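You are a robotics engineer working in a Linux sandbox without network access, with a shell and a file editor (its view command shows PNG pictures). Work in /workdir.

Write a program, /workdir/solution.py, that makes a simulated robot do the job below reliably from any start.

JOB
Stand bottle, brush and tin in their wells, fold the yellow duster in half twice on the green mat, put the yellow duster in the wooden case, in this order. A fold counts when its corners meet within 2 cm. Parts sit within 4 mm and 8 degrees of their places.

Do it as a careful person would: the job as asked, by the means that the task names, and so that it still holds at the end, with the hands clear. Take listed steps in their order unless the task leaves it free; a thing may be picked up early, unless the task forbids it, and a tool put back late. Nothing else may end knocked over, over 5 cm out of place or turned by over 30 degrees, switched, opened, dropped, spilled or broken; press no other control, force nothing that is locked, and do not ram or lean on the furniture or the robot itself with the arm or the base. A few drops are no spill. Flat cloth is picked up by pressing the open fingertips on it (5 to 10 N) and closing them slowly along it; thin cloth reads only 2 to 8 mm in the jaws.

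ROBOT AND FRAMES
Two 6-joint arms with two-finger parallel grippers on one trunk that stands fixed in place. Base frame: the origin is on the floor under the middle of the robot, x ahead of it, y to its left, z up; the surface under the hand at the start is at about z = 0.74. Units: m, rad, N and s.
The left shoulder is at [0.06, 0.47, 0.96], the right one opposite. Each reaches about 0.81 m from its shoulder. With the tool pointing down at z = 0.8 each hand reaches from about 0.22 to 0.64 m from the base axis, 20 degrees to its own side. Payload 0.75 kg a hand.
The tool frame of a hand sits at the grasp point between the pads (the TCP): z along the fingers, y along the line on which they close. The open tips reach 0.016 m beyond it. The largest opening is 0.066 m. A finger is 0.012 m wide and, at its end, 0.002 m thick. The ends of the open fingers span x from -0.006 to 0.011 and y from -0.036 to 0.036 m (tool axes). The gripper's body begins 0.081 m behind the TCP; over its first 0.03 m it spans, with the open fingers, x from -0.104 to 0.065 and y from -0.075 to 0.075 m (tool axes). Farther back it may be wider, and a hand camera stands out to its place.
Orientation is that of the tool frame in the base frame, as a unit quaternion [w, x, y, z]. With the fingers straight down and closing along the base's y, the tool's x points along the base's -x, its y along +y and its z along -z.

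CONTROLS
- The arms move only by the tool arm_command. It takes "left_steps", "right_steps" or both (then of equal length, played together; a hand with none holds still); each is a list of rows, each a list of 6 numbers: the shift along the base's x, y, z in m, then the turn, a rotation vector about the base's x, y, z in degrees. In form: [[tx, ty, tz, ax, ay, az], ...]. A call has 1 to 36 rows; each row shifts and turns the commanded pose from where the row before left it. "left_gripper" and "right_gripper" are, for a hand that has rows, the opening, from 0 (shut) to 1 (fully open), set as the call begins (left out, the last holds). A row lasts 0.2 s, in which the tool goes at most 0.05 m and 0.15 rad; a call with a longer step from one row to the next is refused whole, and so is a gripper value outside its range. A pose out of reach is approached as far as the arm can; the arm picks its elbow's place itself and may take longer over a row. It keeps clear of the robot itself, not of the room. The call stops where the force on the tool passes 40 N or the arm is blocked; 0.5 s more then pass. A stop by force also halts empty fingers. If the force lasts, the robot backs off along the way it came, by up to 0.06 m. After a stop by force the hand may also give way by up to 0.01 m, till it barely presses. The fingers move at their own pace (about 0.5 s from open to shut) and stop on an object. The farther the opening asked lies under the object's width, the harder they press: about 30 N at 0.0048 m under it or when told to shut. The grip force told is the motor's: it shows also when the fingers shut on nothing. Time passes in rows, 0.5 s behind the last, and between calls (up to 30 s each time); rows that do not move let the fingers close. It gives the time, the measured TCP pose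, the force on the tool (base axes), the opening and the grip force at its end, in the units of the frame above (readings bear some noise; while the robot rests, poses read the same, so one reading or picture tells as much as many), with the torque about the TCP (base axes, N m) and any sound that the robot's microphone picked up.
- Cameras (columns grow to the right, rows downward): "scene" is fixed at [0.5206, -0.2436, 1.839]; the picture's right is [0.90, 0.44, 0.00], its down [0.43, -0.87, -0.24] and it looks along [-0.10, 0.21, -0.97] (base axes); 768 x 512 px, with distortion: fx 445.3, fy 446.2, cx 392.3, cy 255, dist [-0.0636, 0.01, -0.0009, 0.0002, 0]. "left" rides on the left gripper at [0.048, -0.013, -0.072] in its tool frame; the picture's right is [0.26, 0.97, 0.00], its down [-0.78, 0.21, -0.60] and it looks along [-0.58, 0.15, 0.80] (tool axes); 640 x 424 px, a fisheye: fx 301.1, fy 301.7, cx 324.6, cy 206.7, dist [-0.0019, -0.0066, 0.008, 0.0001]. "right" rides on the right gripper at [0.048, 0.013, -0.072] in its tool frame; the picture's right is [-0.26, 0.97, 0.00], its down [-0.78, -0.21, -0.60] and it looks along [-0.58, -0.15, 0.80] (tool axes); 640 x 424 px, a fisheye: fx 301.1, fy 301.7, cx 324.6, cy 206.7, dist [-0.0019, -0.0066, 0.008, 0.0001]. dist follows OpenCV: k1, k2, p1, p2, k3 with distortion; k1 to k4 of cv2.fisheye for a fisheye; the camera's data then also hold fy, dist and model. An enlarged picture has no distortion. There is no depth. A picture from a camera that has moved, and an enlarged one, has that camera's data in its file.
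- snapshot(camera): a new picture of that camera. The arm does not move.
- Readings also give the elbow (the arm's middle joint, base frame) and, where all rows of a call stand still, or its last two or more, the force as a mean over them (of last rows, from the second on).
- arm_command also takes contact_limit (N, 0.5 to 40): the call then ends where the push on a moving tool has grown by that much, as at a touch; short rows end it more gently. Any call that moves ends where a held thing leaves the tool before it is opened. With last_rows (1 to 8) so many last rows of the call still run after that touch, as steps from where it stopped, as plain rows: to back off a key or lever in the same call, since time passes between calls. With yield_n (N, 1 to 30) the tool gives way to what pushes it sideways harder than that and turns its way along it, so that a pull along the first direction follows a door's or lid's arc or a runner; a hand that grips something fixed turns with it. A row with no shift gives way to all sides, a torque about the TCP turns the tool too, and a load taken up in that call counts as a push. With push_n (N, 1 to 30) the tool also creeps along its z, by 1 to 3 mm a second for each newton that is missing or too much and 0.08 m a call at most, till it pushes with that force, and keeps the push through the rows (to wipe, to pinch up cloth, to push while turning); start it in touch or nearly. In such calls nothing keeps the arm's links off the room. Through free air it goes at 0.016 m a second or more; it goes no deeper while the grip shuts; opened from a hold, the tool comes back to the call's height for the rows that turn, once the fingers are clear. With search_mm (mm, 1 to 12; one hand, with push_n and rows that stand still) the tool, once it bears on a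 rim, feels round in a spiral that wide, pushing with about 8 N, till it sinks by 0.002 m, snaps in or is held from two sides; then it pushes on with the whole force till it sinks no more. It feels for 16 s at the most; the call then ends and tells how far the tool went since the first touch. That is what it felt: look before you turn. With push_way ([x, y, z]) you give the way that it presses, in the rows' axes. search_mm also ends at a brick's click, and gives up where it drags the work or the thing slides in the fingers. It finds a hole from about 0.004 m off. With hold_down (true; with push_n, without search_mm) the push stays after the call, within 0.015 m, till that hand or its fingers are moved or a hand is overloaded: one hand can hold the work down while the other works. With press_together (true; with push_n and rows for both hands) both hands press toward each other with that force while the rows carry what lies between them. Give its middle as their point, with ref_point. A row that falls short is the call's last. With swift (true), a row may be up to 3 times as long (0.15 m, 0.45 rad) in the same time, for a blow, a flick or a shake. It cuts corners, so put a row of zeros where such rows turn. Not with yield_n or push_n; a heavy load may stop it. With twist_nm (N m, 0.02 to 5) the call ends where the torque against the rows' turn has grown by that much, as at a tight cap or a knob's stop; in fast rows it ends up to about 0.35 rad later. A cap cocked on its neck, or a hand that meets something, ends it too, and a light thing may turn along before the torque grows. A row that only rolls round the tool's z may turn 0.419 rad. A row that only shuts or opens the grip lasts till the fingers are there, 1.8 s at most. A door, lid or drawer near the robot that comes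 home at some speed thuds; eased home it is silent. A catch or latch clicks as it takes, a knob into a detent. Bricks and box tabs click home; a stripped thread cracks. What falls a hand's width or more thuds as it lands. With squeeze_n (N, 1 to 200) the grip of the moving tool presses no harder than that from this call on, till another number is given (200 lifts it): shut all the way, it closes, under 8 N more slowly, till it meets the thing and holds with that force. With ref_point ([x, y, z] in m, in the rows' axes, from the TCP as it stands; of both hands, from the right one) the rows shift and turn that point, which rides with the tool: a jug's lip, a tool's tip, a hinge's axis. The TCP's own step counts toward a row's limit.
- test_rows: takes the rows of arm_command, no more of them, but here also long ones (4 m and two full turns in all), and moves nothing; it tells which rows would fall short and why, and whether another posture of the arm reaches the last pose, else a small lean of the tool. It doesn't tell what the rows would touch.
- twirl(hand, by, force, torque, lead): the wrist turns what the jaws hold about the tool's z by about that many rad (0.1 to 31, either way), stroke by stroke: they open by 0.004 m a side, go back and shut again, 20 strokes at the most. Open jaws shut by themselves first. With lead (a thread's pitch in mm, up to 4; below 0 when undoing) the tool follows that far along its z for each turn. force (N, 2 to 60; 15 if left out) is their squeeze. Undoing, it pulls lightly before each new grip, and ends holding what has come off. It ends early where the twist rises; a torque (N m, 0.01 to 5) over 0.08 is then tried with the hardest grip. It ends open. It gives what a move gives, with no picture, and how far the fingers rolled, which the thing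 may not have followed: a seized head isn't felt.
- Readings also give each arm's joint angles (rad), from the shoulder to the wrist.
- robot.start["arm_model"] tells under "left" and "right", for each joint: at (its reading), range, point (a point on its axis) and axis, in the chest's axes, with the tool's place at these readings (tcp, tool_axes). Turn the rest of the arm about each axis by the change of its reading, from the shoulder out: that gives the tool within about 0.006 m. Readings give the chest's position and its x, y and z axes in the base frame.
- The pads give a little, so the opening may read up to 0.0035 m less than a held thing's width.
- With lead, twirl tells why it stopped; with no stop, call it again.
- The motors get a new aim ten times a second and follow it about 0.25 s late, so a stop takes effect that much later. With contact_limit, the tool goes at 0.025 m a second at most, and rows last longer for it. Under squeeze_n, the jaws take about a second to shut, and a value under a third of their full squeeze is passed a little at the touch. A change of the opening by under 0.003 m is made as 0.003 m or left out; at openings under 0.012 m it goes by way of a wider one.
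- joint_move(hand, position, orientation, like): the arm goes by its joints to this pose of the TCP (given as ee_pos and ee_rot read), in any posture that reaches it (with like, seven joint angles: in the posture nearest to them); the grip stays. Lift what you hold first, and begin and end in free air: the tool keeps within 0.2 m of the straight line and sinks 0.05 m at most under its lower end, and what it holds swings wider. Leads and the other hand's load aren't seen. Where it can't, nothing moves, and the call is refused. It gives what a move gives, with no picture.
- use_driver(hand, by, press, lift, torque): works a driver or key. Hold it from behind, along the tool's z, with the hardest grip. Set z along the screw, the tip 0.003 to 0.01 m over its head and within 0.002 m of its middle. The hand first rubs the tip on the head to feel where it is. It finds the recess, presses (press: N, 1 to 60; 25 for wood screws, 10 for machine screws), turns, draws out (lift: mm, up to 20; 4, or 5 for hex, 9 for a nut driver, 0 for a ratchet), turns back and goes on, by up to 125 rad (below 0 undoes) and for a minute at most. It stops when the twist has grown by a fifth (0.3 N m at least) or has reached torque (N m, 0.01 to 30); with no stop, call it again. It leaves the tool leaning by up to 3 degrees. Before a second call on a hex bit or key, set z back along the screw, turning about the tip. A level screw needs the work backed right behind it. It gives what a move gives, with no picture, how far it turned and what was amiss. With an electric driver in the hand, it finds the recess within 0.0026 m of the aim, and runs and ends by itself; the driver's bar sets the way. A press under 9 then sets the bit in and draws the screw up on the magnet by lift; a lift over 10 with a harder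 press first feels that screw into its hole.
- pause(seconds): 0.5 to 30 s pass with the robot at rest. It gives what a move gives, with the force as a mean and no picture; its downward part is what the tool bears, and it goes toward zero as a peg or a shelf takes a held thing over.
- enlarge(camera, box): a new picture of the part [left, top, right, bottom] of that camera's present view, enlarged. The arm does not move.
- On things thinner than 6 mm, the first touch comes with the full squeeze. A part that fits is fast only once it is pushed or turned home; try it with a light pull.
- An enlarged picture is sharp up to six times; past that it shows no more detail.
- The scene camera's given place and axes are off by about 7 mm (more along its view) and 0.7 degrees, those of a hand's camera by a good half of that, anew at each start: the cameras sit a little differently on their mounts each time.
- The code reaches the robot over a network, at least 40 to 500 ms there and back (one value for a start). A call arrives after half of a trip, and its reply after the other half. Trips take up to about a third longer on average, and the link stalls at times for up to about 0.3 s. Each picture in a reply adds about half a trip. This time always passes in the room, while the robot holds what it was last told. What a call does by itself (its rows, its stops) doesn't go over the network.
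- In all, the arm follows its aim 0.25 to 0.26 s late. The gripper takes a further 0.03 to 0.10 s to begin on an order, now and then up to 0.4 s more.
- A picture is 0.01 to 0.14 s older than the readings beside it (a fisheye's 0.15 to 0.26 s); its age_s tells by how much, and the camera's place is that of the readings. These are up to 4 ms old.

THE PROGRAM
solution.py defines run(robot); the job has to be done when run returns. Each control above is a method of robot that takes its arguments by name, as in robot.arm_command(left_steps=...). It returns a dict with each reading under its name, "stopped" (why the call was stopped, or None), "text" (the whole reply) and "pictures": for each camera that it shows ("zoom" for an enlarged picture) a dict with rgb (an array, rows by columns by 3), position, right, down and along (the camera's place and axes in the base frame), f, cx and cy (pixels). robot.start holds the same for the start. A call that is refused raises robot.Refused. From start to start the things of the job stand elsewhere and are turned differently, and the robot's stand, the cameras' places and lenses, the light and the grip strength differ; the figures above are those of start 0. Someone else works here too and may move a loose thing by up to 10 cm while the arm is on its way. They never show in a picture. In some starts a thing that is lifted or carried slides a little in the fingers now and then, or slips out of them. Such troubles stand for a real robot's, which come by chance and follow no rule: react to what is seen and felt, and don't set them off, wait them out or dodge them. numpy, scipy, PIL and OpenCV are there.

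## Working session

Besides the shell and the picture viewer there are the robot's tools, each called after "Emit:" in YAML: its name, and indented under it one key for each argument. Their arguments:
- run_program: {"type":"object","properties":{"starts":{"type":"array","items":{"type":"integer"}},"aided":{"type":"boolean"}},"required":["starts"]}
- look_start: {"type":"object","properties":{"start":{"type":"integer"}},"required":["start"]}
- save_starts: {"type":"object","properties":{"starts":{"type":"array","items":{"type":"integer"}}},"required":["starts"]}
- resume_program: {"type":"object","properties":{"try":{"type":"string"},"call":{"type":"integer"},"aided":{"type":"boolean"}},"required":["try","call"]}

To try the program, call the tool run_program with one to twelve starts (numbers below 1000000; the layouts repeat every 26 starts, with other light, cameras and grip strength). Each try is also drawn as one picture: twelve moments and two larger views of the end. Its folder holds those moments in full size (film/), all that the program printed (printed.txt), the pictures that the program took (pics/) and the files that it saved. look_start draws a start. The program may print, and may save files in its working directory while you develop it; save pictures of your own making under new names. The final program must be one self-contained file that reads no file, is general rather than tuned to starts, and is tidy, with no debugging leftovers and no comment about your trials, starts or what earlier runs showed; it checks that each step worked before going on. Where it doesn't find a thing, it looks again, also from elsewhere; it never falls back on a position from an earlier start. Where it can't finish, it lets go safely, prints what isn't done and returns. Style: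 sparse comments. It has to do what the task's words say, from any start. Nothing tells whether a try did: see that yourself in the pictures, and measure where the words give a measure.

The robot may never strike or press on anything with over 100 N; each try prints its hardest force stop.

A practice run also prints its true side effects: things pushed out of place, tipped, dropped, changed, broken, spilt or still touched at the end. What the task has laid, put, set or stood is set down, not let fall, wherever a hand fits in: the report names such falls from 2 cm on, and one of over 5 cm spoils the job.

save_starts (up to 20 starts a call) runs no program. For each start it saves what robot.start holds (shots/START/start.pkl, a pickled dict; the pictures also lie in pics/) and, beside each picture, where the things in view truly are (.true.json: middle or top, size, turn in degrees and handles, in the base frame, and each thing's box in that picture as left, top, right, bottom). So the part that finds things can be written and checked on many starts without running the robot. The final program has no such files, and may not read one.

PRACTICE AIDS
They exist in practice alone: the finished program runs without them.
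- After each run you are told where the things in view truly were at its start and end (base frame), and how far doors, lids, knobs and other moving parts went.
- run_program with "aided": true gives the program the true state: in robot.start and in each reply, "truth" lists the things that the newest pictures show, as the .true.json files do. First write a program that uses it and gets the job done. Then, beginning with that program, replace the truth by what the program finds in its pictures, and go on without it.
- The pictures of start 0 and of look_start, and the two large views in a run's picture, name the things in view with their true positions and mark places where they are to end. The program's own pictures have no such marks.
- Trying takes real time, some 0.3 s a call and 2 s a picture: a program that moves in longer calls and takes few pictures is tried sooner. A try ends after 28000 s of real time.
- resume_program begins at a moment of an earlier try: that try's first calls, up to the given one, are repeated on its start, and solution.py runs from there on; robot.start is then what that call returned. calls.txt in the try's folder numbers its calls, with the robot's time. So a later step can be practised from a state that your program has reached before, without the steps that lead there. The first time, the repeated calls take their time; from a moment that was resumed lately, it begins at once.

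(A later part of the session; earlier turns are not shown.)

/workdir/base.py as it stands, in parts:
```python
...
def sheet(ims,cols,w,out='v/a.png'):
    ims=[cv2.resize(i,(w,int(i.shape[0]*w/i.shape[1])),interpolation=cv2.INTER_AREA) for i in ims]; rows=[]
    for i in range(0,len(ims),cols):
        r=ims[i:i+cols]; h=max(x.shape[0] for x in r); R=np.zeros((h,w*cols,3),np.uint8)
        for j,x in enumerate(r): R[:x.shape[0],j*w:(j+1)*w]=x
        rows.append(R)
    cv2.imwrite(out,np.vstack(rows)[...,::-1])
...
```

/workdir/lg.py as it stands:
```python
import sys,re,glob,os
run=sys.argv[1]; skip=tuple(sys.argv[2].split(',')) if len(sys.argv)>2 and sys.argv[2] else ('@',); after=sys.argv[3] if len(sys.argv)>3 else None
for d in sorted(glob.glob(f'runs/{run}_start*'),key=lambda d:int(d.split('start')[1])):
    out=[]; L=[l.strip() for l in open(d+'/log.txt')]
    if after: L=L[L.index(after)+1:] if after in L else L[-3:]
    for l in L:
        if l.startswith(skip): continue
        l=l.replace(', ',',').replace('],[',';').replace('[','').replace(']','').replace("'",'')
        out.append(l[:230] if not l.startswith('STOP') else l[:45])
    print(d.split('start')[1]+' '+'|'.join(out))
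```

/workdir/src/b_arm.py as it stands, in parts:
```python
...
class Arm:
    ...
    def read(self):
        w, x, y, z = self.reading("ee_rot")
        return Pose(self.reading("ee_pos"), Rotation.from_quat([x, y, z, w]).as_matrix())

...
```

```bash
cd /workdir && python3 lg.py 053 '' PARTS; python3 lg.py 053 '' | grep '^10'
```

```text
2 wall 0.73 -2,-5,-1 11,102|case 0.76 0,-8 41.0|scoop 1:1.7,-1:1.5|below -6,14,-1;-1,-3,-1|h1 -10,10,11;17,15,7|e1 -9,15,14;14,15,1|STOP row 1 (left hand): the force on the tool|scoop 3:1.3|G True 14,33 18,10|servo 3 0 -20,-17,21|held 20,14,4;-6,19,23;-3,22,36 max 26/43|e2 20,14,3;0,47,10;5,44,8 max 47/48|pat 20,14,2;-1,48,8;7,45,5 max 48/48|scoop 3:3.6|up 2,23,6;-7,14,33;-12,38,52 max 40/66|in 46,4,-10;71,224,7;70,247,27 max 257/258|CASE 45,5,-9;60,225,7;60,247,23 max 254/255|wall 0.75 0,3,-4 -67,-102|case 0.56 22,23 12.7|HOME 39,-26,-4;146,33,-3;149,58,-3 max 160/160
3 wall 0.76 -8,-9,-4 11,102|case 0.74 -5,-17 41.6|scoop -1:1.7,0:6.6|below 2,6,-1;2,1,-1|h1 8,-7,16;9,10,20|e1 4,-6,10;7,3,3|scoop 0:0.7|EXC Trouble("the dusters corners could not be picked up") (run,1678),(run,1669),(second_fold,1203)
10 wall 0.66 -1,-1,0 11,102|case 0.84 -12,-12 33.3|STOP row 1 (right hand): the force on the too|scoop 1:1.9,-0:6.4|below None,None|EXC Trouble("the dusters lower corners are not in sight") (run,1678),(run,1667),(first_fold,1159)
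22 wall 0.72 -2,-1,0 27,102|case 0.87 1,-2 41.8|scoop 2:1.6,0:2.9|below -3,1,-1;-2,-2,-1|h1 2,-5,9;10,7,15|e1 -3,-4,5;7,6,4|scoop 4:1.5|G True 0,8 -2,7|servo 3 -2 -21,-19,20|held -1,8,3;-16,-11,29;-16,-12,34 max 25/40|e2 -1,8,2;-3,7,15;-5,7,16 max 8/18|pat -1,8,2;-3,11,9;-3,11,10 max 11/15|scoop 2:4.5|up 3,8,23;5,9,29;7,10,31 max 12/33|in -13,234,-17;-10,235,-10;-8,236,-6 max 236/236|CASE -17,232,-24;-24,237,-20;-26,239,-16 max 240/241|wall 1.00 -1,-1,0 -83,-102|case 0.79 -11,9 8.3|HOME 133,192,-15;130,200,-11;130,204,-6 max 242/242
10 case 0.95 0,0 0.6|wall 0.93 -1,-1,2 -127,-3|case 0.95 0,0 0.5|bottle 1.3/-8|shut 30.7 1,-1,-2|carried 60 30.7|-3,1,-20 7,14,16,17,17 > 0,-2,-4 1|brush 0.8/0|shut 29.1 1,1,-3|carried 101 29.1|0,0,-20 2,4,7,8,8 > -1,4,15 1|-1,1,-16 7,8,9,14,14 > -3,0,6 1|1,-3,-18 3,4,4,4,7 > 2,1,15 3|-1,-3,-23 -1,-1,1,2,2 > -2,4,16 3|tin 0.5/0|shut 38.4 -1,1,-2|carried 61 38.4|2,3,-17 4,8,9,10,13 > 7,-1,2 3|PARTS|wall 0.66 -1,-1,0 11,102|case 0.84 -12,-12 33.3|STOP row 1 (right hand): the force on the too|scoop 1:1.9,-0:6.4|below None,None|EXC Trouble("the dusters lower corners are not in sight") (run,1678),(run,1667),(first_fold,1159)
```

View /workdir/runs/053_start2/film.png

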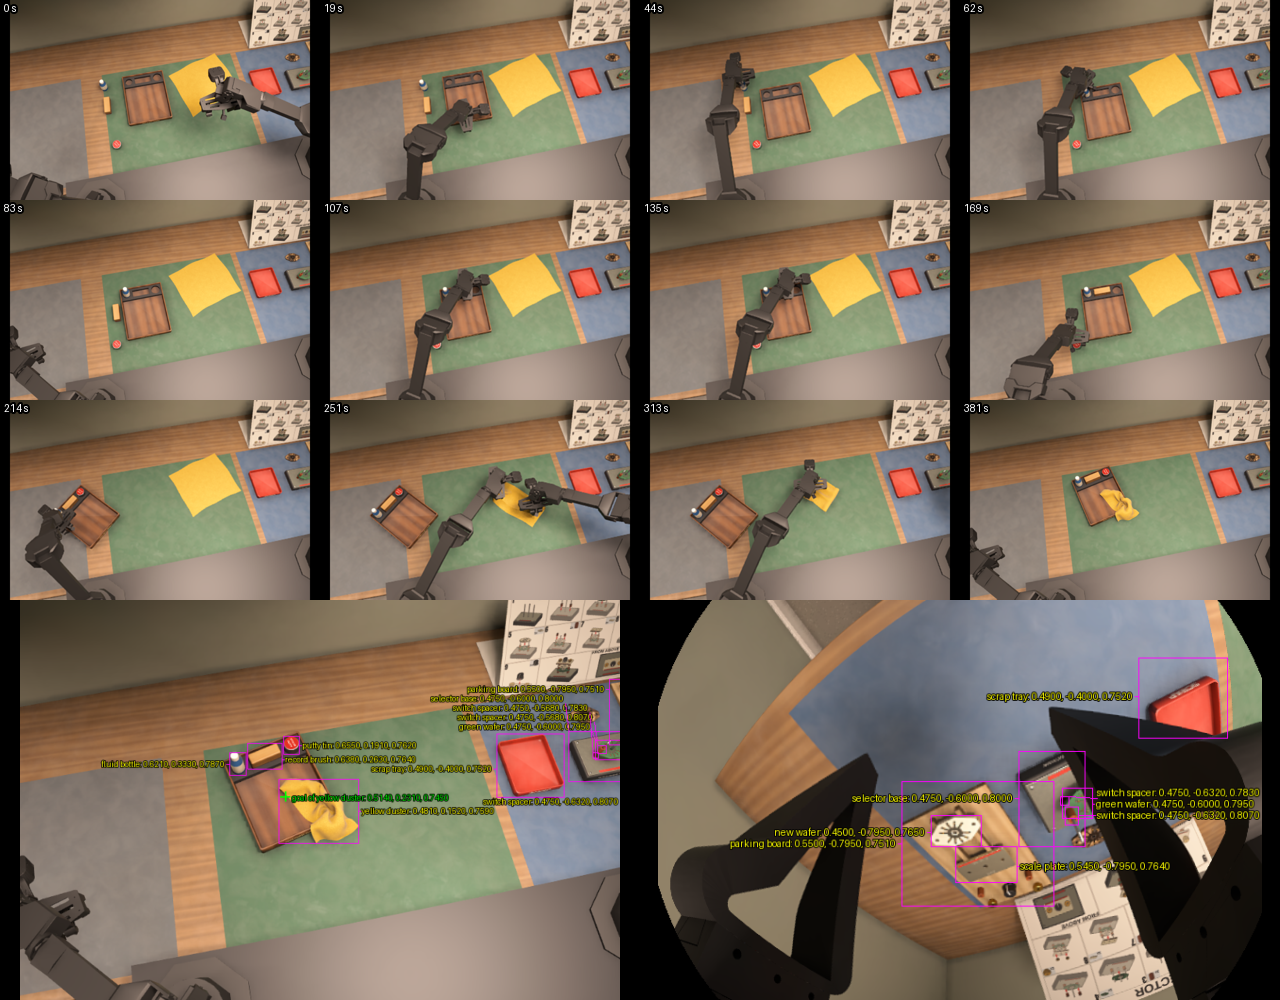

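```bash
cd /workdir && cat e29.py e30.py e31.py | head -120; ls runs | sed 's/_start.*//' | sort -u | tr '\n' ' '; for r in 034 035 036 037 038 039 040; do echo == $r; python3 lg.py $r 'scoop,below,h1,G,servo,held' 2>/dev/null | cut -c1-330 | head -4; done
```

```text
ALL=[(0,3),(1,3),(2,3)]
def run(robot):
    rig,case=surveyed(robot); L,R=rig.arms
    V=[2,8,10,28,34,36,60,86,112,138,3,13].index(START); print('variant',V)
    op1=[.04,.025][V%2]; op2=[.066,.045,.03][V%3]; depth=[.004,.006][V//6]; solo=V in(4,9)
    slide(rig,case,np.array([.44,.4,TABLE])); rig.aside()
    k=true_corners(rig)*[1,1,0]+UP*TABLE; A,B,C,D=k; across=unit(A+D-B-C); m=k.mean(0); half=norm(A+D-B-C)/4-.014
    ridge_take(rig,rig.arms,m,across,half,.25,op1,depth)
    v=flat(np.radians(125)); s=np.cross(v,UP); end=np.array([.35,.02,TABLE])
    ridge_lay(rig,rig.arms,m,across,half-.003,.25,.1265-op1/2,end,s,v,.5)
    gaps(rig,'e1',heading(s),[(0,3),(1,2)]); o=Outline(rig.look(cube(end-v*.06,[.17,.17,0])),end-v*.06,.22)
    k=rig.true*[1,1,0]+UP*TABLE; A,B,C,D=k; s=unit(A+D-B-C); v=np.cross(UP,s); M=k.mean(0); w=o.edge(M+v*.12,v); print('width',w and round(120+w*1e3))
    if max(norm(A-D),norm(B-C))>.04: return
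    w+=.12; m=M+v*w/2; half=w/2-.014; arms=[L] if solo else rig.arms
    if solo: half=0
    ridge_take(rig,arms,m,v,half,.2 if solo else .6,op2,depth)
    v2=flat(np.radians(110)); lead=np.cross(UP,v2); end=np.array([.36,-.03,TABLE])
    ridge_lay(rig,arms,m,v,half,.2 if solo else .6,.1445-op2/2,end,v2,lead,.4)
    gaps(rig,'e2',heading(-lead),ALL); rig.look(cube(end-lead*.06,[.12,.12,0]))
def run(robot):
    rig=Rig(robot); rig.park(); rng=np.random.default_rng(0)
    for k in range(14):
        P={a:a.reach(np.array([rng.uniform(.28,.55),a.sign*rng.uniform(.12,.5),rng.uniform(.86,1)]),tool_axes(rng.uniform(-1.2,.5)*a.sign,rng.uniform(-.1,.4))) for a in rig.arms}
        rig.travel(P,rest=1)
        print(*[(mm(a.pose.gap(P[a])),mm(a.learned.mean(0)[:3])) if 0 else (np.round(a.pose.gap(P[a])*1e3).astype(int).tolist(),mm(a.learned.mean(0)[:3])) for a in rig.arms])
def run(robot):
    rig,case=surveyed(robot); b=Bench(rig,case); b.see_case(); b.locate(b.parts)
    goal=b.working_place()
    for p in b.in_the_way(goal): b.put_aside(p,b.free_spot(p,goal))
    b.slide(goal); part=b.parts[1]; arm=b.arm
    to, hand = b.take(part, b.case @ part.well); b.carry(part, to, hand, 0.04)
    case, hand, seat = b.over_well(part, b.case, hand)
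    rig.travel({rig.right:Pose(seat.p+[-.12,-.1,.075],tool_axes(.7,.75))})
    b.glide([seat @ hand + UP * HOVER], 0.01, holding=True, rest=1)
    case, hand, seat = b.over_well(part, case, hand); arm.rebase()
    for i,pose in enumerate(b.corner_first(part, seat)):
        arm.follow([pose@hand],.003,free=False,holding=True)
        r=robot.snapshot(camera='right'); t=thing(r,'record brush'); keep(Picture(r['pictures']['right']),f'r{i}')
        g=(pose@hand).gap(arm.pose)
        print(i,mm(g[:3]),np.degrees(g[3:]).round(0),t and (mm(np.array(t['centre'])-pose@(UP*.019)),t['tilt']))
003 004 005 006 007 008 009 010 011 012 013 014 015 016 017 018 019 020 021 022 023 024 025 026 027 028 029 030 031 032 033 034 035 036 037 038 039 040 041 042 043 044 045 046 047 048 049 050 051 052 053 == 034
2 variant 0 20 0.009 0.02|w 0.0017,0.0015|w 0.0015,0.0015|FOLD1 w 0.0196,0.0205 500,131,745;317,-83,742;311,-79,741;505,135,741 top 0.76 open 0.54 AD 8 BC 7 max 289|e1 -1,-6,4;7,1,1|a -6,1,4;1,-7,1|slot -1,6,2;-16,-24,36;-15,-24,33|FOLD2 w 0.0084,0.0659 479,134,743;470,122,764;478,119,759;484,131,741 top 0.778 open 0.27 AD 6 BC 
3 variant 3 20 0.022 0.02|w 0.0017,0.002|w 0.0017,0.002|FOLD1 w 0.0205,0.0198 495,117,747;298,-78,743;286,-70,741;498,127,741 top 0.758 open 0.54 AD 12 BC 15 max 289|e1 5,-9,6;14,3,2|a -9,-5,6;3,-14,2|slot -5,-4,7;6,-38,45;-55,-33,21|FOLD2 w 0.0215,0.0657 456,113,748;495,103,780;438,61,760;456,119,741 top 0.781 open 0.25 AD 9 BC
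8 variant 1 35 0.009 0.02|w 0.0017,0.0017|w 0.0017,0.0017|FOLD1 w 0.0197,0.0197 532,120,744;316,-60,744;305,-65,741;523,125,741 top 0.757 open 0.54 AD 11 BC 12 max 293|e1 10,3,3;4,12,3|a 3,-10,3;12,-3,3|slot 6,-1,2;-24,-34,36;-9,-28,36|FOLD2 w 0.0073,0.066 512,124,741;515,129,752;523,122,745;509,121,741 top 0.767 open 0.28 AD 4 
10 variant 2 50 0.009 0.02|w 0.0016,0.0019|w 0.0016,0.0016|FOLD1 w 0.0195,0.0198 507,115,744;305,-78,742;296,-80,741;510,115,741 top 0.758 open 0.53 AD 4 BC 9 max 290|e1 -2,-2,3;5,8,1|a -2,2,3;8,-5,1|STOP stopped in row 1 (left hand): the force |slot 0,4,2;-19,-22,35;-22,-19,50|FOLD2 w 0.0086,0.0656 492,114,743;505,107,772;499,1
== 035
2 variant 0
3 variant 3
8 variant 1
10 variant 2
== 036
2 variant 0|e1 4,2,3;-4,12,0|e2 -6,5,25;-48,6,12;0,-12,0 max 51/53|up 11,6,15;-16,47,7;-10,-3,0 max 50/51|in 2,19,14;-46,26,8;-6,-6,0 max 53/53|w 0.0017|CASE 3,18,13;-46,26,9;-6,-6,0 max 53/54
3 variant 3|e1 -3,-8,9;4,2,2|e2 -271,-25,7;-289,-3,0;9,7,1 max 299/299|up -158,199,8;-162,233,0;3,12,1 max 284/284|in -107,63,-25;-119,88,-10;-7,3,-8 max 148/148|w 0.0017|CASE -112,60,-21;-121,87,-8;-8,2,-7 max 149/149
8 variant 1|STOP row 1 (right hand): the force on the too|e1 2,2,2;-5,11,2|e2 -54,-67,12;55,-83,0;-10,-15,0 max 110/111|up -73,-23,12;-18,-81,1;-16,-6,0 max 83/83|in 55,-74,3;90,-87,2;17,-36,1 max 125/125|w 0.0045|CASE 55,-74,0;89,-86,2;17,-36,0 max 124/124
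10 variant 2|e1 2,-1,5;5,7,3|e2 -18,13,34;-23,15,22;-5,-2,0 max 27/41|up -8,16,29;-10,24,18;-3,3,0 max 26/34|in -3,26,13;-13,36,6;-5,6,1 max 38/39|w 0.0022|CASE -3,26,13;-13,36,7;-5,6,1 max 38/39
== 037
2 variant 0|span 291 253|255|tips 16,-7,7;14,11,3 0.0027,0.0015|e1 10,4,2;-3,8,3|e2 9,-10,31;-11,-13,15;-1,-18,0 max 21/34|sw 17,-20,20;-10,-19,10;-1,-18,0 max 26/33|up 20,-24,0;-15,-22,4;-2,-17,0 max 35/35|CASE 24,-23,0;-13,-22,2;1,-13,0 max 36/37
3 variant 3|span 293 260|250|tips 16,-7,7;20,8,14 0.0013,0.002|e1 6,7,4;-8,18,2|e2 -13,-23,11;-47,11,5;-19,-19,0 max 48/49|sw -12,-33,3;-43,-14,6;-20,-22,0 max 45/45|up -7,-19,4;-47,2,6;-18,-22,0 max 47/47|CASE 6,13,7;-31,35,7;-9,1,1 max 46/47
8 variant 1|EXC Trouble(a corner of the duster is not where it was seen) (run,1109),(first_fold,937),(take_hem,924)
10 variant 2|span 292 254|234|tips 15,-18,3;16,17,6 0.0022,0.0016|e1 3,-6,3;9,7,3|e2 -8,5,24;-14,10,18;-1,4,1 max 17/26|sw -9,-12,0;-9,-10,2;-1,4,1 max 18/18|up -7,-8,3;-11,-1,6;-1,6,1 max 15/15|CASE 4,11,10;0,26,6;7,17,0 max 26/27
== 038
2 variant 0|take F 5,7 -2,0,2;0,1,-1 2.3,2.3|hang 26,25,23,32|e1 8,-1,-4;6,4,-1|width 116|take F 4,6 -5,-4,3;-1,-2,1 6.7,2.1|hang 1,1,39,35|e2 37,35,0;14,24,-4;-17,-48,-4 max 100/100
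3 variant 10|take F 2,7 -2,-2,2;1,0,1 0.0,3.0|hang 1,29,43,3|e1 -34,184,-2;-14,6,1|width None
8 variant 1|take F 2,4 -4,-2,2;0,2,-3 0.0,0.0|hang 1,1,1,3|e1 -231,94,-2;-230,92,0|width 118
10 variant 2|take F 2,7 -2,-3,3;1,2,0 0.0,2.2|hang 1,34,47,3|e1 60,208,-2;101,-17,14|width None
== 039
0 work 380,120  0.59|EXC TypeError("NoneType object is not subscriptable") (run,1253),(run,1246),(tpose,1156)
3 work 500,201  0.64|EXC TypeError("NoneType object is not subscriptable") (run,1253),(run,1246),(tpose,1156)
5 work 420,129  0.62|EXC TypeError("NoneType object is not subscriptable") (run,1253),(run,1246),(tpose,1156)
6 work 480,246 bottle,brush 0.6|bottle plan 1.50 1.49 tilt 0 -48 -15|shut w30.4 F33 0,-1,1 0|carried h0.02 w30.4|brush plan 1.46 1.50 tilt 0 1 0|shut w29.0 F33 0,4,0 0|carried h0.02 w29.0|EXC TypeError("NoneType object is not subscriptable") (run,1253),(run,1246),(tpose,1156)
== 040
0 work 380,120  0.59|slid -8,9 -1|bottle plan 1.50 1.44 tilt 0 -24 -46|shut w25.0 F30 2,6,0 0|STOP row 1 (left hand): the held thing left t|carried h0.04 w0.0|in 72,97,-5 0|brush plan 1.39 0.76 tilt 0 -112 -91|shut w37.2 F30 1,-15,-4 90|carried h0.04 w37.2|in -1,2,59 92|tin plan 1.41 0.43 tilt -8 49 -136|STOP row 3 (left hand): 
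3 work 500,201  0.64|slid -4,-7 -1|bottle plan 1.50 1.43 tilt 0 -7 -46|shut w30.4 F33 0,-2,1 0|carried h0.04 w30.4|in 0,0,0 0|brush plan 0.76 0.61 tilt -16 141 89|shut w29.0 F33 -1,9,0 0|STOP row 5 (left hand): the held thing left t|carried h0.12 w0.0|in 71,157,-5 0|tin plan 1.34 0.56 tilt 16 -104 -46|shut w38.3 F33 0,6,0 0|carr
8 work 480,250  0.59|slid 1,-5 -1|bottle plan 1.36 1.38 tilt 32 -23 -61|shut w30.5 F29 0,-2,1 0|carried h0.04 w30.5|in 1,-1,0 0|brush plan 1.47 0.74 tilt 0 12 -91|shut w29.0 F29 0,-2,0 0|carried h0.12 w29.0|in -2,2,15 0|tin plan 1.50 0.41 tilt -8 -2 -136|shut w38.4 F28 -1,-1,0 0|carried h0.08 w38.3|in -1,1,0 0
14 work 360,61 brush 0.62|brush plan 1.42 1.44 tilt 0 -114 0|shut w29.0 F33 1,1,1 0|carried h0.02 w29.0|slid 9,-2 -1|bottle plan 1.49 1.45 tilt 0 -26 -46|shut w30.6 F33 1,-2,1 1|carried h0.04 w30.6|in 0,1,0 0|brush plan 1.45 0.77 tilt 0 -4 -91|shut w29.0 F33 1,0,0 0|carried h0.12 w29.0|in 0,-7,8 12|tin plan 1.41 0.16 tilt 16 -80
```

```bash
cd /workdir && python3 -c "
exec(open('base.py').read())
ims=[]
for f in sorted(glob.glob('runs/053_start10/pics/*.png'))[-9:]:
    im=cv2.imread(f)[...,::-1].copy(); cv2.putText(im,os.path.basename(f),(5,25),0,.8,(255,255,255),2); ims.append(im)
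sheet(ims,3,430)"
```

```text
(no output)
```

View /workdir/v/a.png

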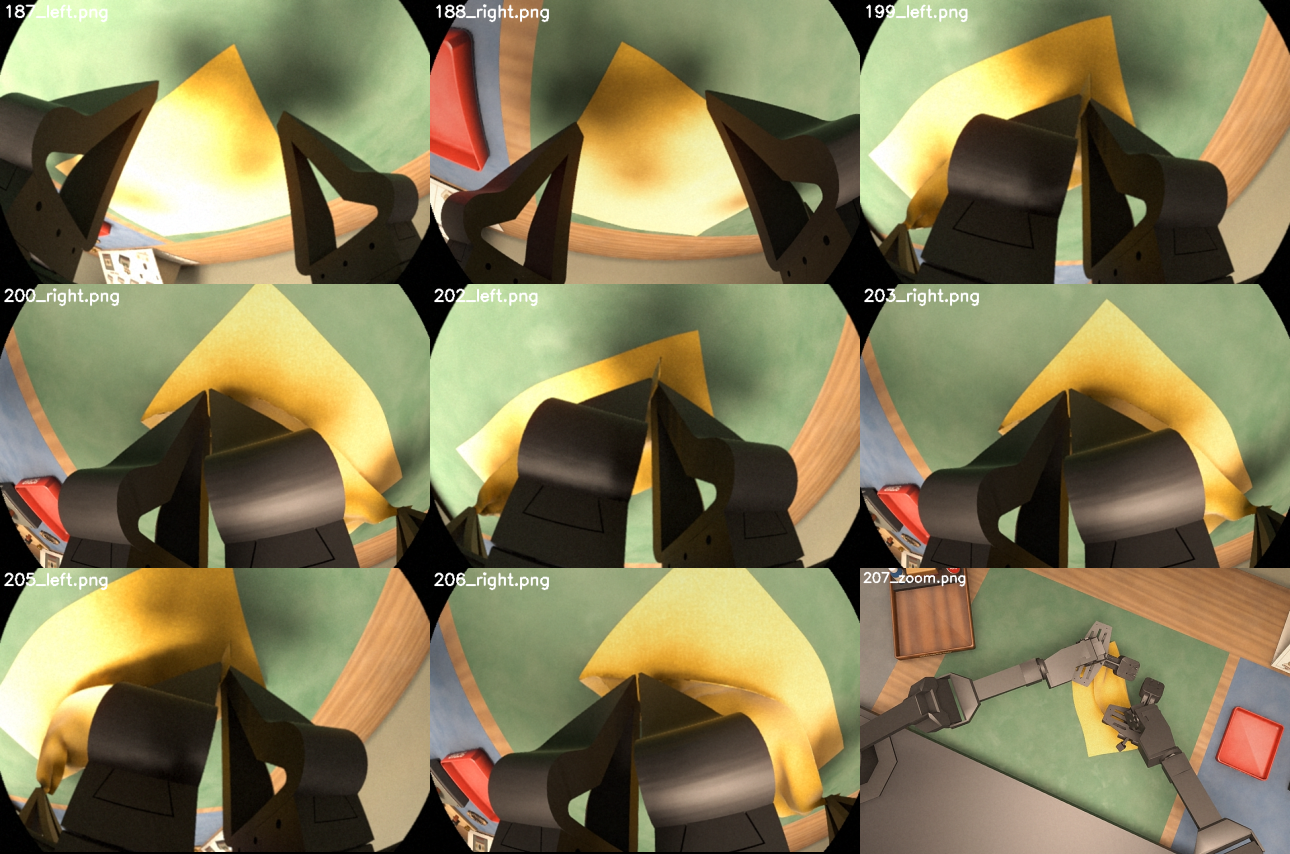

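```bash
cd /workdir && ls runs/053_start22/pics | grep png | tail -32 | tr '\n' ' '; python3 -c "
exec(open('base.py').read())
ims=[]
fs=sorted(glob.glob('runs/053_start22/pics/*.png'))[-26:-6]
for f in fs:
    im=cv2.imread(f)[...,::-1].copy(); cv2.putText(im,os.path.basename(f),(5,25),0,.8,(255,255,255),2); ims.append(im)
sheet(ims,5,330)"
```

```text
119_left.png 132_zoom.png 134_zoom.png 136_left.png 137_right.png 150_left.png 151_right.png 153_left.png 154_right.png 155_zoom.png 160_zoom.png 164_zoom.png 166_zoom.png 169_left.png 182_right.png 183_zoom.png 186_right.png 188_right.png 190_right.png 191_zoom.png 194_right.png 197_zoom.png 203_zoom.png 204_zoom.png 206_left.png 214_zoom.png 217_zoom.png 222_zoom.png 223_zoom.png 226_left.png 238_zoom.png 239_zoom.png 
```

View /workdir/v/a.png

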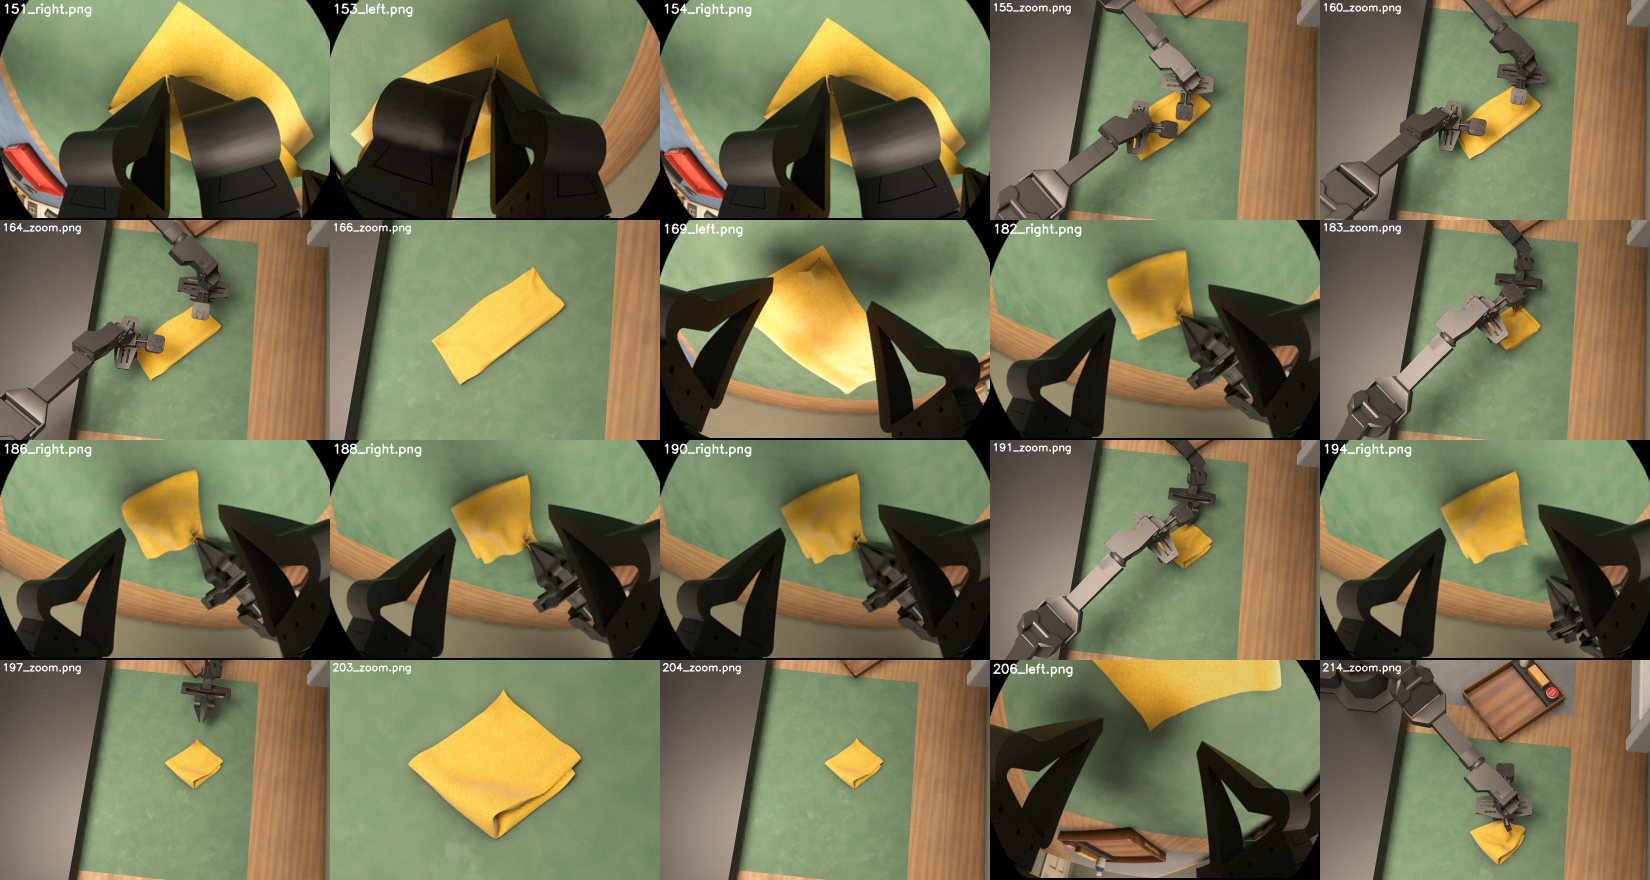

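```bash
cd /workdir && ls old; ls runs/036_start2; grep -l "CASE" old/*.py e2*.py | xargs -I{} sh -c 'echo "== {}"; grep -n -A14 "e2" {} | cut -c1-220 | head -30' | head -90; for r in $(seq -w 020 037); do n=$(grep -l CASE runs/${r}_start*/log.txt runs/${r}_start*/printed.txt 2>/dev/null | wc -l); echo -n "$r:$n "; done
```

```text
bx.sh
cl.py
cl2.py
cl3.py
cl4.py
cl5.py
cl6.py
cl7.py
cl8.py
cl9.py
cm.py
e1.py
e10.py
e11.py
e12.py
e13.py
e14.py
e15.py
e16.py
e17.py
e18.py
e19.py
e2.py
e20.py
e21.py
e22.py
e23.py
e24.py
e25.py
e26.py
e3.py
e4.py
e5.py
e6.py
e7.py
e8.py
e9.py
f_cloth_mirrored.py
src_034
t1.py
t10.py
t11.py
t12.py
t13.py
t14.py
t15.py
t16.py
t17.py
t18.py
t19.py
t2.py
t20.py
t21.py
t22.py
t23.py
t24.py
t25.py
t26.py
t27.py
t28.py
t3.py
t4.py
t5.py
t6.py
t7.py
t8.py
t9.py
calls.txt
film
film.png
fleft.pkl
fright.pkl
log.txt
o0.pkl
o1.pkl
pics
printed.txt
solution.py
w0.pkl
w1.pkl
x.pkl
== old/cl4.py
== old/cl5.py
65:def carry_edge(rig,T,e1,e2,home,lat,inner,f,roll,roll_end):
66:    L=rig.left; k=np.array([T(i) for i in range(4)]); m=k.mean(0); d1,d2=(k-m)@e1,(k-m)@e2
67-    if np.ptp(d1)>.045 or np.ptp(d2)>.045: return
68:    E=m+e1*d1.min()+e2*(d2.max()+lat); h=wrap(heading(e1)+np.pi/2+.9,np.pi)-.9
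69-    rig.travel({L:reach_pose(L,E+e1*.02,h)+UP*.05},grips={L:.06},rest=1); L.look()
70-    p=edge_take(rig,L,E,e1,h,.009,inner,f,roll,0,5,roll_end); L.look()
71:    dg=unit(e1+e2); turn=wrap(-np.pi/4-heading(dg)); n=.165; g=flat(-np.pi/4); o=home+[-.092,.065,.005]+rot_z(turn)@(p-m)
72-    carry(rig,L,[(p+UP*.03,h)],.008,False,0); truth(rig,L,''); print('z',((rig.true[:,2]-TABLE)*1e3).round()); L.look()
73-    t=h+turn; carry(rig,L,[(p+dg*.03+UP*.12,h),(p+UP*(n+.05),h),(o+g*(n-.02)+UP*(n+.05),t)],.02,True,0); truth(rig,L,'hang2')
74-    carry(rig,L,[(o+g*(n-.03)+UP*(n-.01),t),(o+g*(n-.09)+UP*(n-.05),t),(o+g*.02+UP*.04,t),(o+UP*.008,t)],.02,True,0); L.look()
75-    out=-rot_z(turn)@e1
76-    for w in (.012,.025,.04): L.follow([reach_pose(L,o+UP*.008+out*w/2,t)],.01,grips={L:w})
77-    L.look(); L.follow([L.aim+UP*.07],.015); aside(rig,L); zs(rig,home+[-.02,0,0],[.12,.12,0],'CASE')
== old/cl6.py
20:def carry_edge(rig,T,e1,e2,home,lat,inner,f):
21:    L=rig.left; k=np.array([T(i) for i in range(4)]); m=k.mean(0); d1,d2=(k-m)@e1,(k-m)@e2
22-    if np.ptp(d1)>.04 or np.ptp(d2)>.04: return
23:    E=m+e1*d1.min()+e2*(d2.max()+lat); h=wrap(heading(e1)+np.pi/2+.9,np.pi)-.9
24-    rig.travel({L:reach_pose(L,E+e1*.02,h)+UP*.05},grips={L:.06},rest=1); L.look()
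25-    p=edge_take(rig,L,E,e1,h,.009,inner,f)
26:    dg=unit(e1+e2); turn=wrap(-np.pi/4-heading(dg)); n=.165; g=flat(-np.pi/4); o=home+[-.092,.065,.005]+rot_z(turn)@(p-m)
27-    carry(rig,L,[(p+UP*.05,h)],.008,False,0); heights(rig,'z4')
28-    t=h+turn; carry(rig,L,[(p+dg*.03+UP*.12,h),(p+UP*(n+.05),h),(o+g*(n-.02)+UP*(n+.05),t)],.02,True,0)
29-    carry(rig,L,[(o+g*(n-.03)+UP*(n-.01),t),(o+g*(n-.09)+UP*(n-.05),t),(o+g*.02+UP*.04,t),(o+UP*.008,t)],.02,True,0)
30-    out=-rot_z(turn)@e1
31-    for w in (.015,.04): L.follow([reach_pose(L,o+UP*.008+out*w/2,t)],.01,grips={L:w})
32-    L.follow([L.aim+UP*.07],.015); aside(rig,L); zs(rig,home+[-.02,0,0],[.12,.12,0],'CASE')
33-def edge_take(rig,a,E,inward,h,outer,inner,f,roll=2,shift=.6):
34-    op=outer+inner; p=E+inward*(inner-op/2); P=reach_pose(a,p,h,0,roll_for(h,-inward,roll))
35-    near(rig,{a:P},{a:op}); press(rig,[a],f,hold_down=True); z=tipz(a,inward)
36-    d=inward*shift*op/2; rows=[list(map(float,np.r_[d/5,0,0,0]))]*5+[[0]*6]*3
37-    kw={a.side+'_gripper':0,'push_n':f,'push_way':[0,0,-1]}
38-    rig.state=rig.robot.arm_command(**{a.side+'_steps':rows},squeeze_n=30,**kw); a.command=a.command+d; a.q=inverse(a.side,a.aim+d); w=a.width
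39-    if w>.01: rig.state=rig.robot.arm_command(**{a.side+'_steps':rows[-3:]},squeeze_n=200,**kw)
40-    print('etake',z.round(1),tipz(a,inward).round(1),w,a.width,((a.pose@TIP-E)@inward*1e3).round()); return p+d
41:def carry_edge(rig,T,e1,e2,home,lat,inner,f,roll):
42:    L=rig.left; k=np.array([T(i) for i in range(4)]); m=k.mean(0); d1,d2=(k-m)@e1,(k-m)@e2
43-    if np.ptp(d1)>.04 or np.ptp(d2)>.04: return
44:    E=m+e1*d1.min()+e2*(d2.max()+lat); h=wrap(heading(e1)+np.pi/2+.9,np.pi)-.9
45-    rig.travel({L:reach_pose(L,E+e1*.02,h)+UP*.05},grips={L:.06},rest=1); E=hand_sight(L).edge(E,-e1)
46-    p=edge_take(rig,L,E,e1,h,.007,inner,f,roll); L.look()
47-    turn=wrap(-np.pi/2-heading(e1)); n=.145-inner; g=-Y; o=home+[-.095,.073,.005]+rot_z(turn)@(E+e1*inner-m)
48-    carry(rig,L,[(p+UP*.05,h)],.008,False,0); heights(rig,'z4')
49-    t=h+turn; carry(rig,L,[(p+e1*.04+UP*.1,h),(p+e1*.06+UP*(n+.07),h),(o+g*(n-.01)+UP*(n+.07),t)],.02,True,0)
== old/cl7.py
17:def settle2(rig,goals,tries=2,within=.002):
18-    for _ in range(tries):
19-        if max(norm(a.pose.p-P.p) for a,P in goals.items())<within: break
20-        [a.rebase() for a in goals]; both(rig,{a:[P] for a,P in goals.items()},.008)
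21-def fold1(rig,d=.022,over=0,wide=.003,short=.008):
22-    L,R=rig.arms; q=np.pi/4
23-    A,B,C,D=k=Sight(zs(rig,[.5,-.15,TABLE],[.3,.35,0],'')).quad(); gauge=(k-rig.true).mean(0)*[1,1,0]
24-    T=lambda i: at_height(rig.true[i].reshape(-1,3).mean(0)+gauge,TABLE)
25-    yaw=heading(D-A+C-B); H=[Hold(L,A,-q,-q,[-.1,.1],d),Hold(R,B,q,q,[-.1,-.1],d)]; take(rig,H,yaw,.15)
26-    P=Pair(rig,H,yaw); y=-q; o=np.array([.355,.063,TABLE]); P.drape(yaw,o,y,.253-d*.7); zs(rig,o+flat(y)*.06,[.2,.2,.05],'')
27-    m=T([2,3]); y=heading(np.cross(T(3)-T(2),UP)); u=flat(y); s=np.cross(UP,u)
28-    P.go([(m+u*.09+UP*.09,y),(m+u*.025+UP*.04,y)],.015); truth(rig,L,''); K=T(3)-u*(over-short)+s*wide,T(2)-u*over-s*wide; k0=rig.true
29-    P.go([(T([2,3])-u*over+UP*.018,y)],.01)
30:    settle2(rig,{h.arm:h.pose(k+UP*.014,y) for h,k in zip(H,K)})
31-    [a.rebase() for a in rig.arms]; both(rig,{h.arm:[h.pose(k+UP*.006,y)] for h,k in zip(H,K)},.006)
32-    print('tip',[((h.arm.pose@TIP-h.pose(k+UP*.006,y)@TIP)@rot_z(y)*1e3).round().astype(int).tolist() for h,k in zip(H,K)])
33-    rig.play({a:[a.q]*4 for a in rig.arms},grips={a:.02 for a in rig.arms})
34-    both(rig,{h.arm:[h.arm.aim-flat(y+h.inward)*.004+UP*.02,h.arm.aim+UP*.06] for h in H},.01)
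35-    aside(rig); zs(rig,o+flat(y)*.06,[.18,.18,0],'FOLD1'); errs(rig,'e1',y,[(0,3),(1,2)])
36-    return T,u,s,y,o
37-def glide(rig,a,poses,**kw):
38-    rows=[]
39-    for P,Q in zip(poses,poses[1:]):
40-        g=P.gap(Q); rows.append(list(map(float,np.r_[g[:3],np.degrees(g[3:])]))); a.command=a.command.nudged(g); a.q=inverse(a.side,a.aim.nudged(g))
41-    rig.state=rig.robot.arm_command(**{a.side+'_steps':rows},**kw)
42-    if rig.state['stopped']: print('STOP',rig.state['stopped']); a.resync()
43-def close_on(rig,a,poses,f):
44-    kw={a.side+'_gripper':0,'push_n':f,'push_way':[0,0,-1]}
--
65:    zs(rig,G+(v-s)*.06,[.11,.11,0],'FOLD2'); errs(rig,'e2',heading(s),[(0,3),(1,3),(2,3)]); print('Dmoved',((rig.true-k0)[3]@rot_z(heading(s))*1e3).round())
== old/cl8.py
25:    zs(rig,G+(v-s)*.06,[.11,.11,0],'FOLD2'); errs(rig,'e2',heading(s),[(0,3),(1,3),(2,3)])
26:def low_drag(rig,T,e1,e2,home,more,z):
27:    L=rig.left; k=np.array([T(i) for i in range(4)]); m=k.mean(0); d1,d2=(k-m)@e1,(k-m)@e2
28-    if np.ptp(d1)>.05 or np.ptp(d2)>.05: return
29:    turn=wrap(-np.pi/2-heading(e1)); R=rot_z(turn); K=m+e1*d1.min()+e2*d2.min(); g0=unit(e1+e2); h=heading(g0)
30-    rig.travel({L:reach_pose(L,K+g0*.024,h)+UP*.05},grips={L:.066},rest=1); L.look(); p=corner_take(rig,L,K,h,.024,more,.008); L.look()
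31-    o=home+[-.095,.073,.005]+R@(p-m); t=h+turn
32-    carry(rig,L,[(p+UP*z,h)],.008,False,0); heights(rig,'z4')
33-    carry(rig,L,[(o+[.06,-.15,z],h+turn*.2),(o+[.04,-.06,z],h+turn*.7),(o+[.01,-.012,z*.5],t),(o+UP*.01,t)],.015,True,0); L.look()
34-    L.grip(.04,3); L.look(); L.follow([L.aim-R@g0*.004+UP*.02,L.aim+UP*.06],.01)
35-    aside(rig,L); zs(rig,home+[-.02,0,0],[.12,.12,0],'CASE'); errs(rig,'e3',np.pi/2,[(0,3),(1,3),(2,3)])
== old/e11.py
020:8 021:9 022:6 023:0 024:8 025:4 026:5 027:7 028:4 029:2 030:4 031:5 032:0 033:0 034:0 035:0 036:10 037:10 xargs: sh: terminated by signal 13
```

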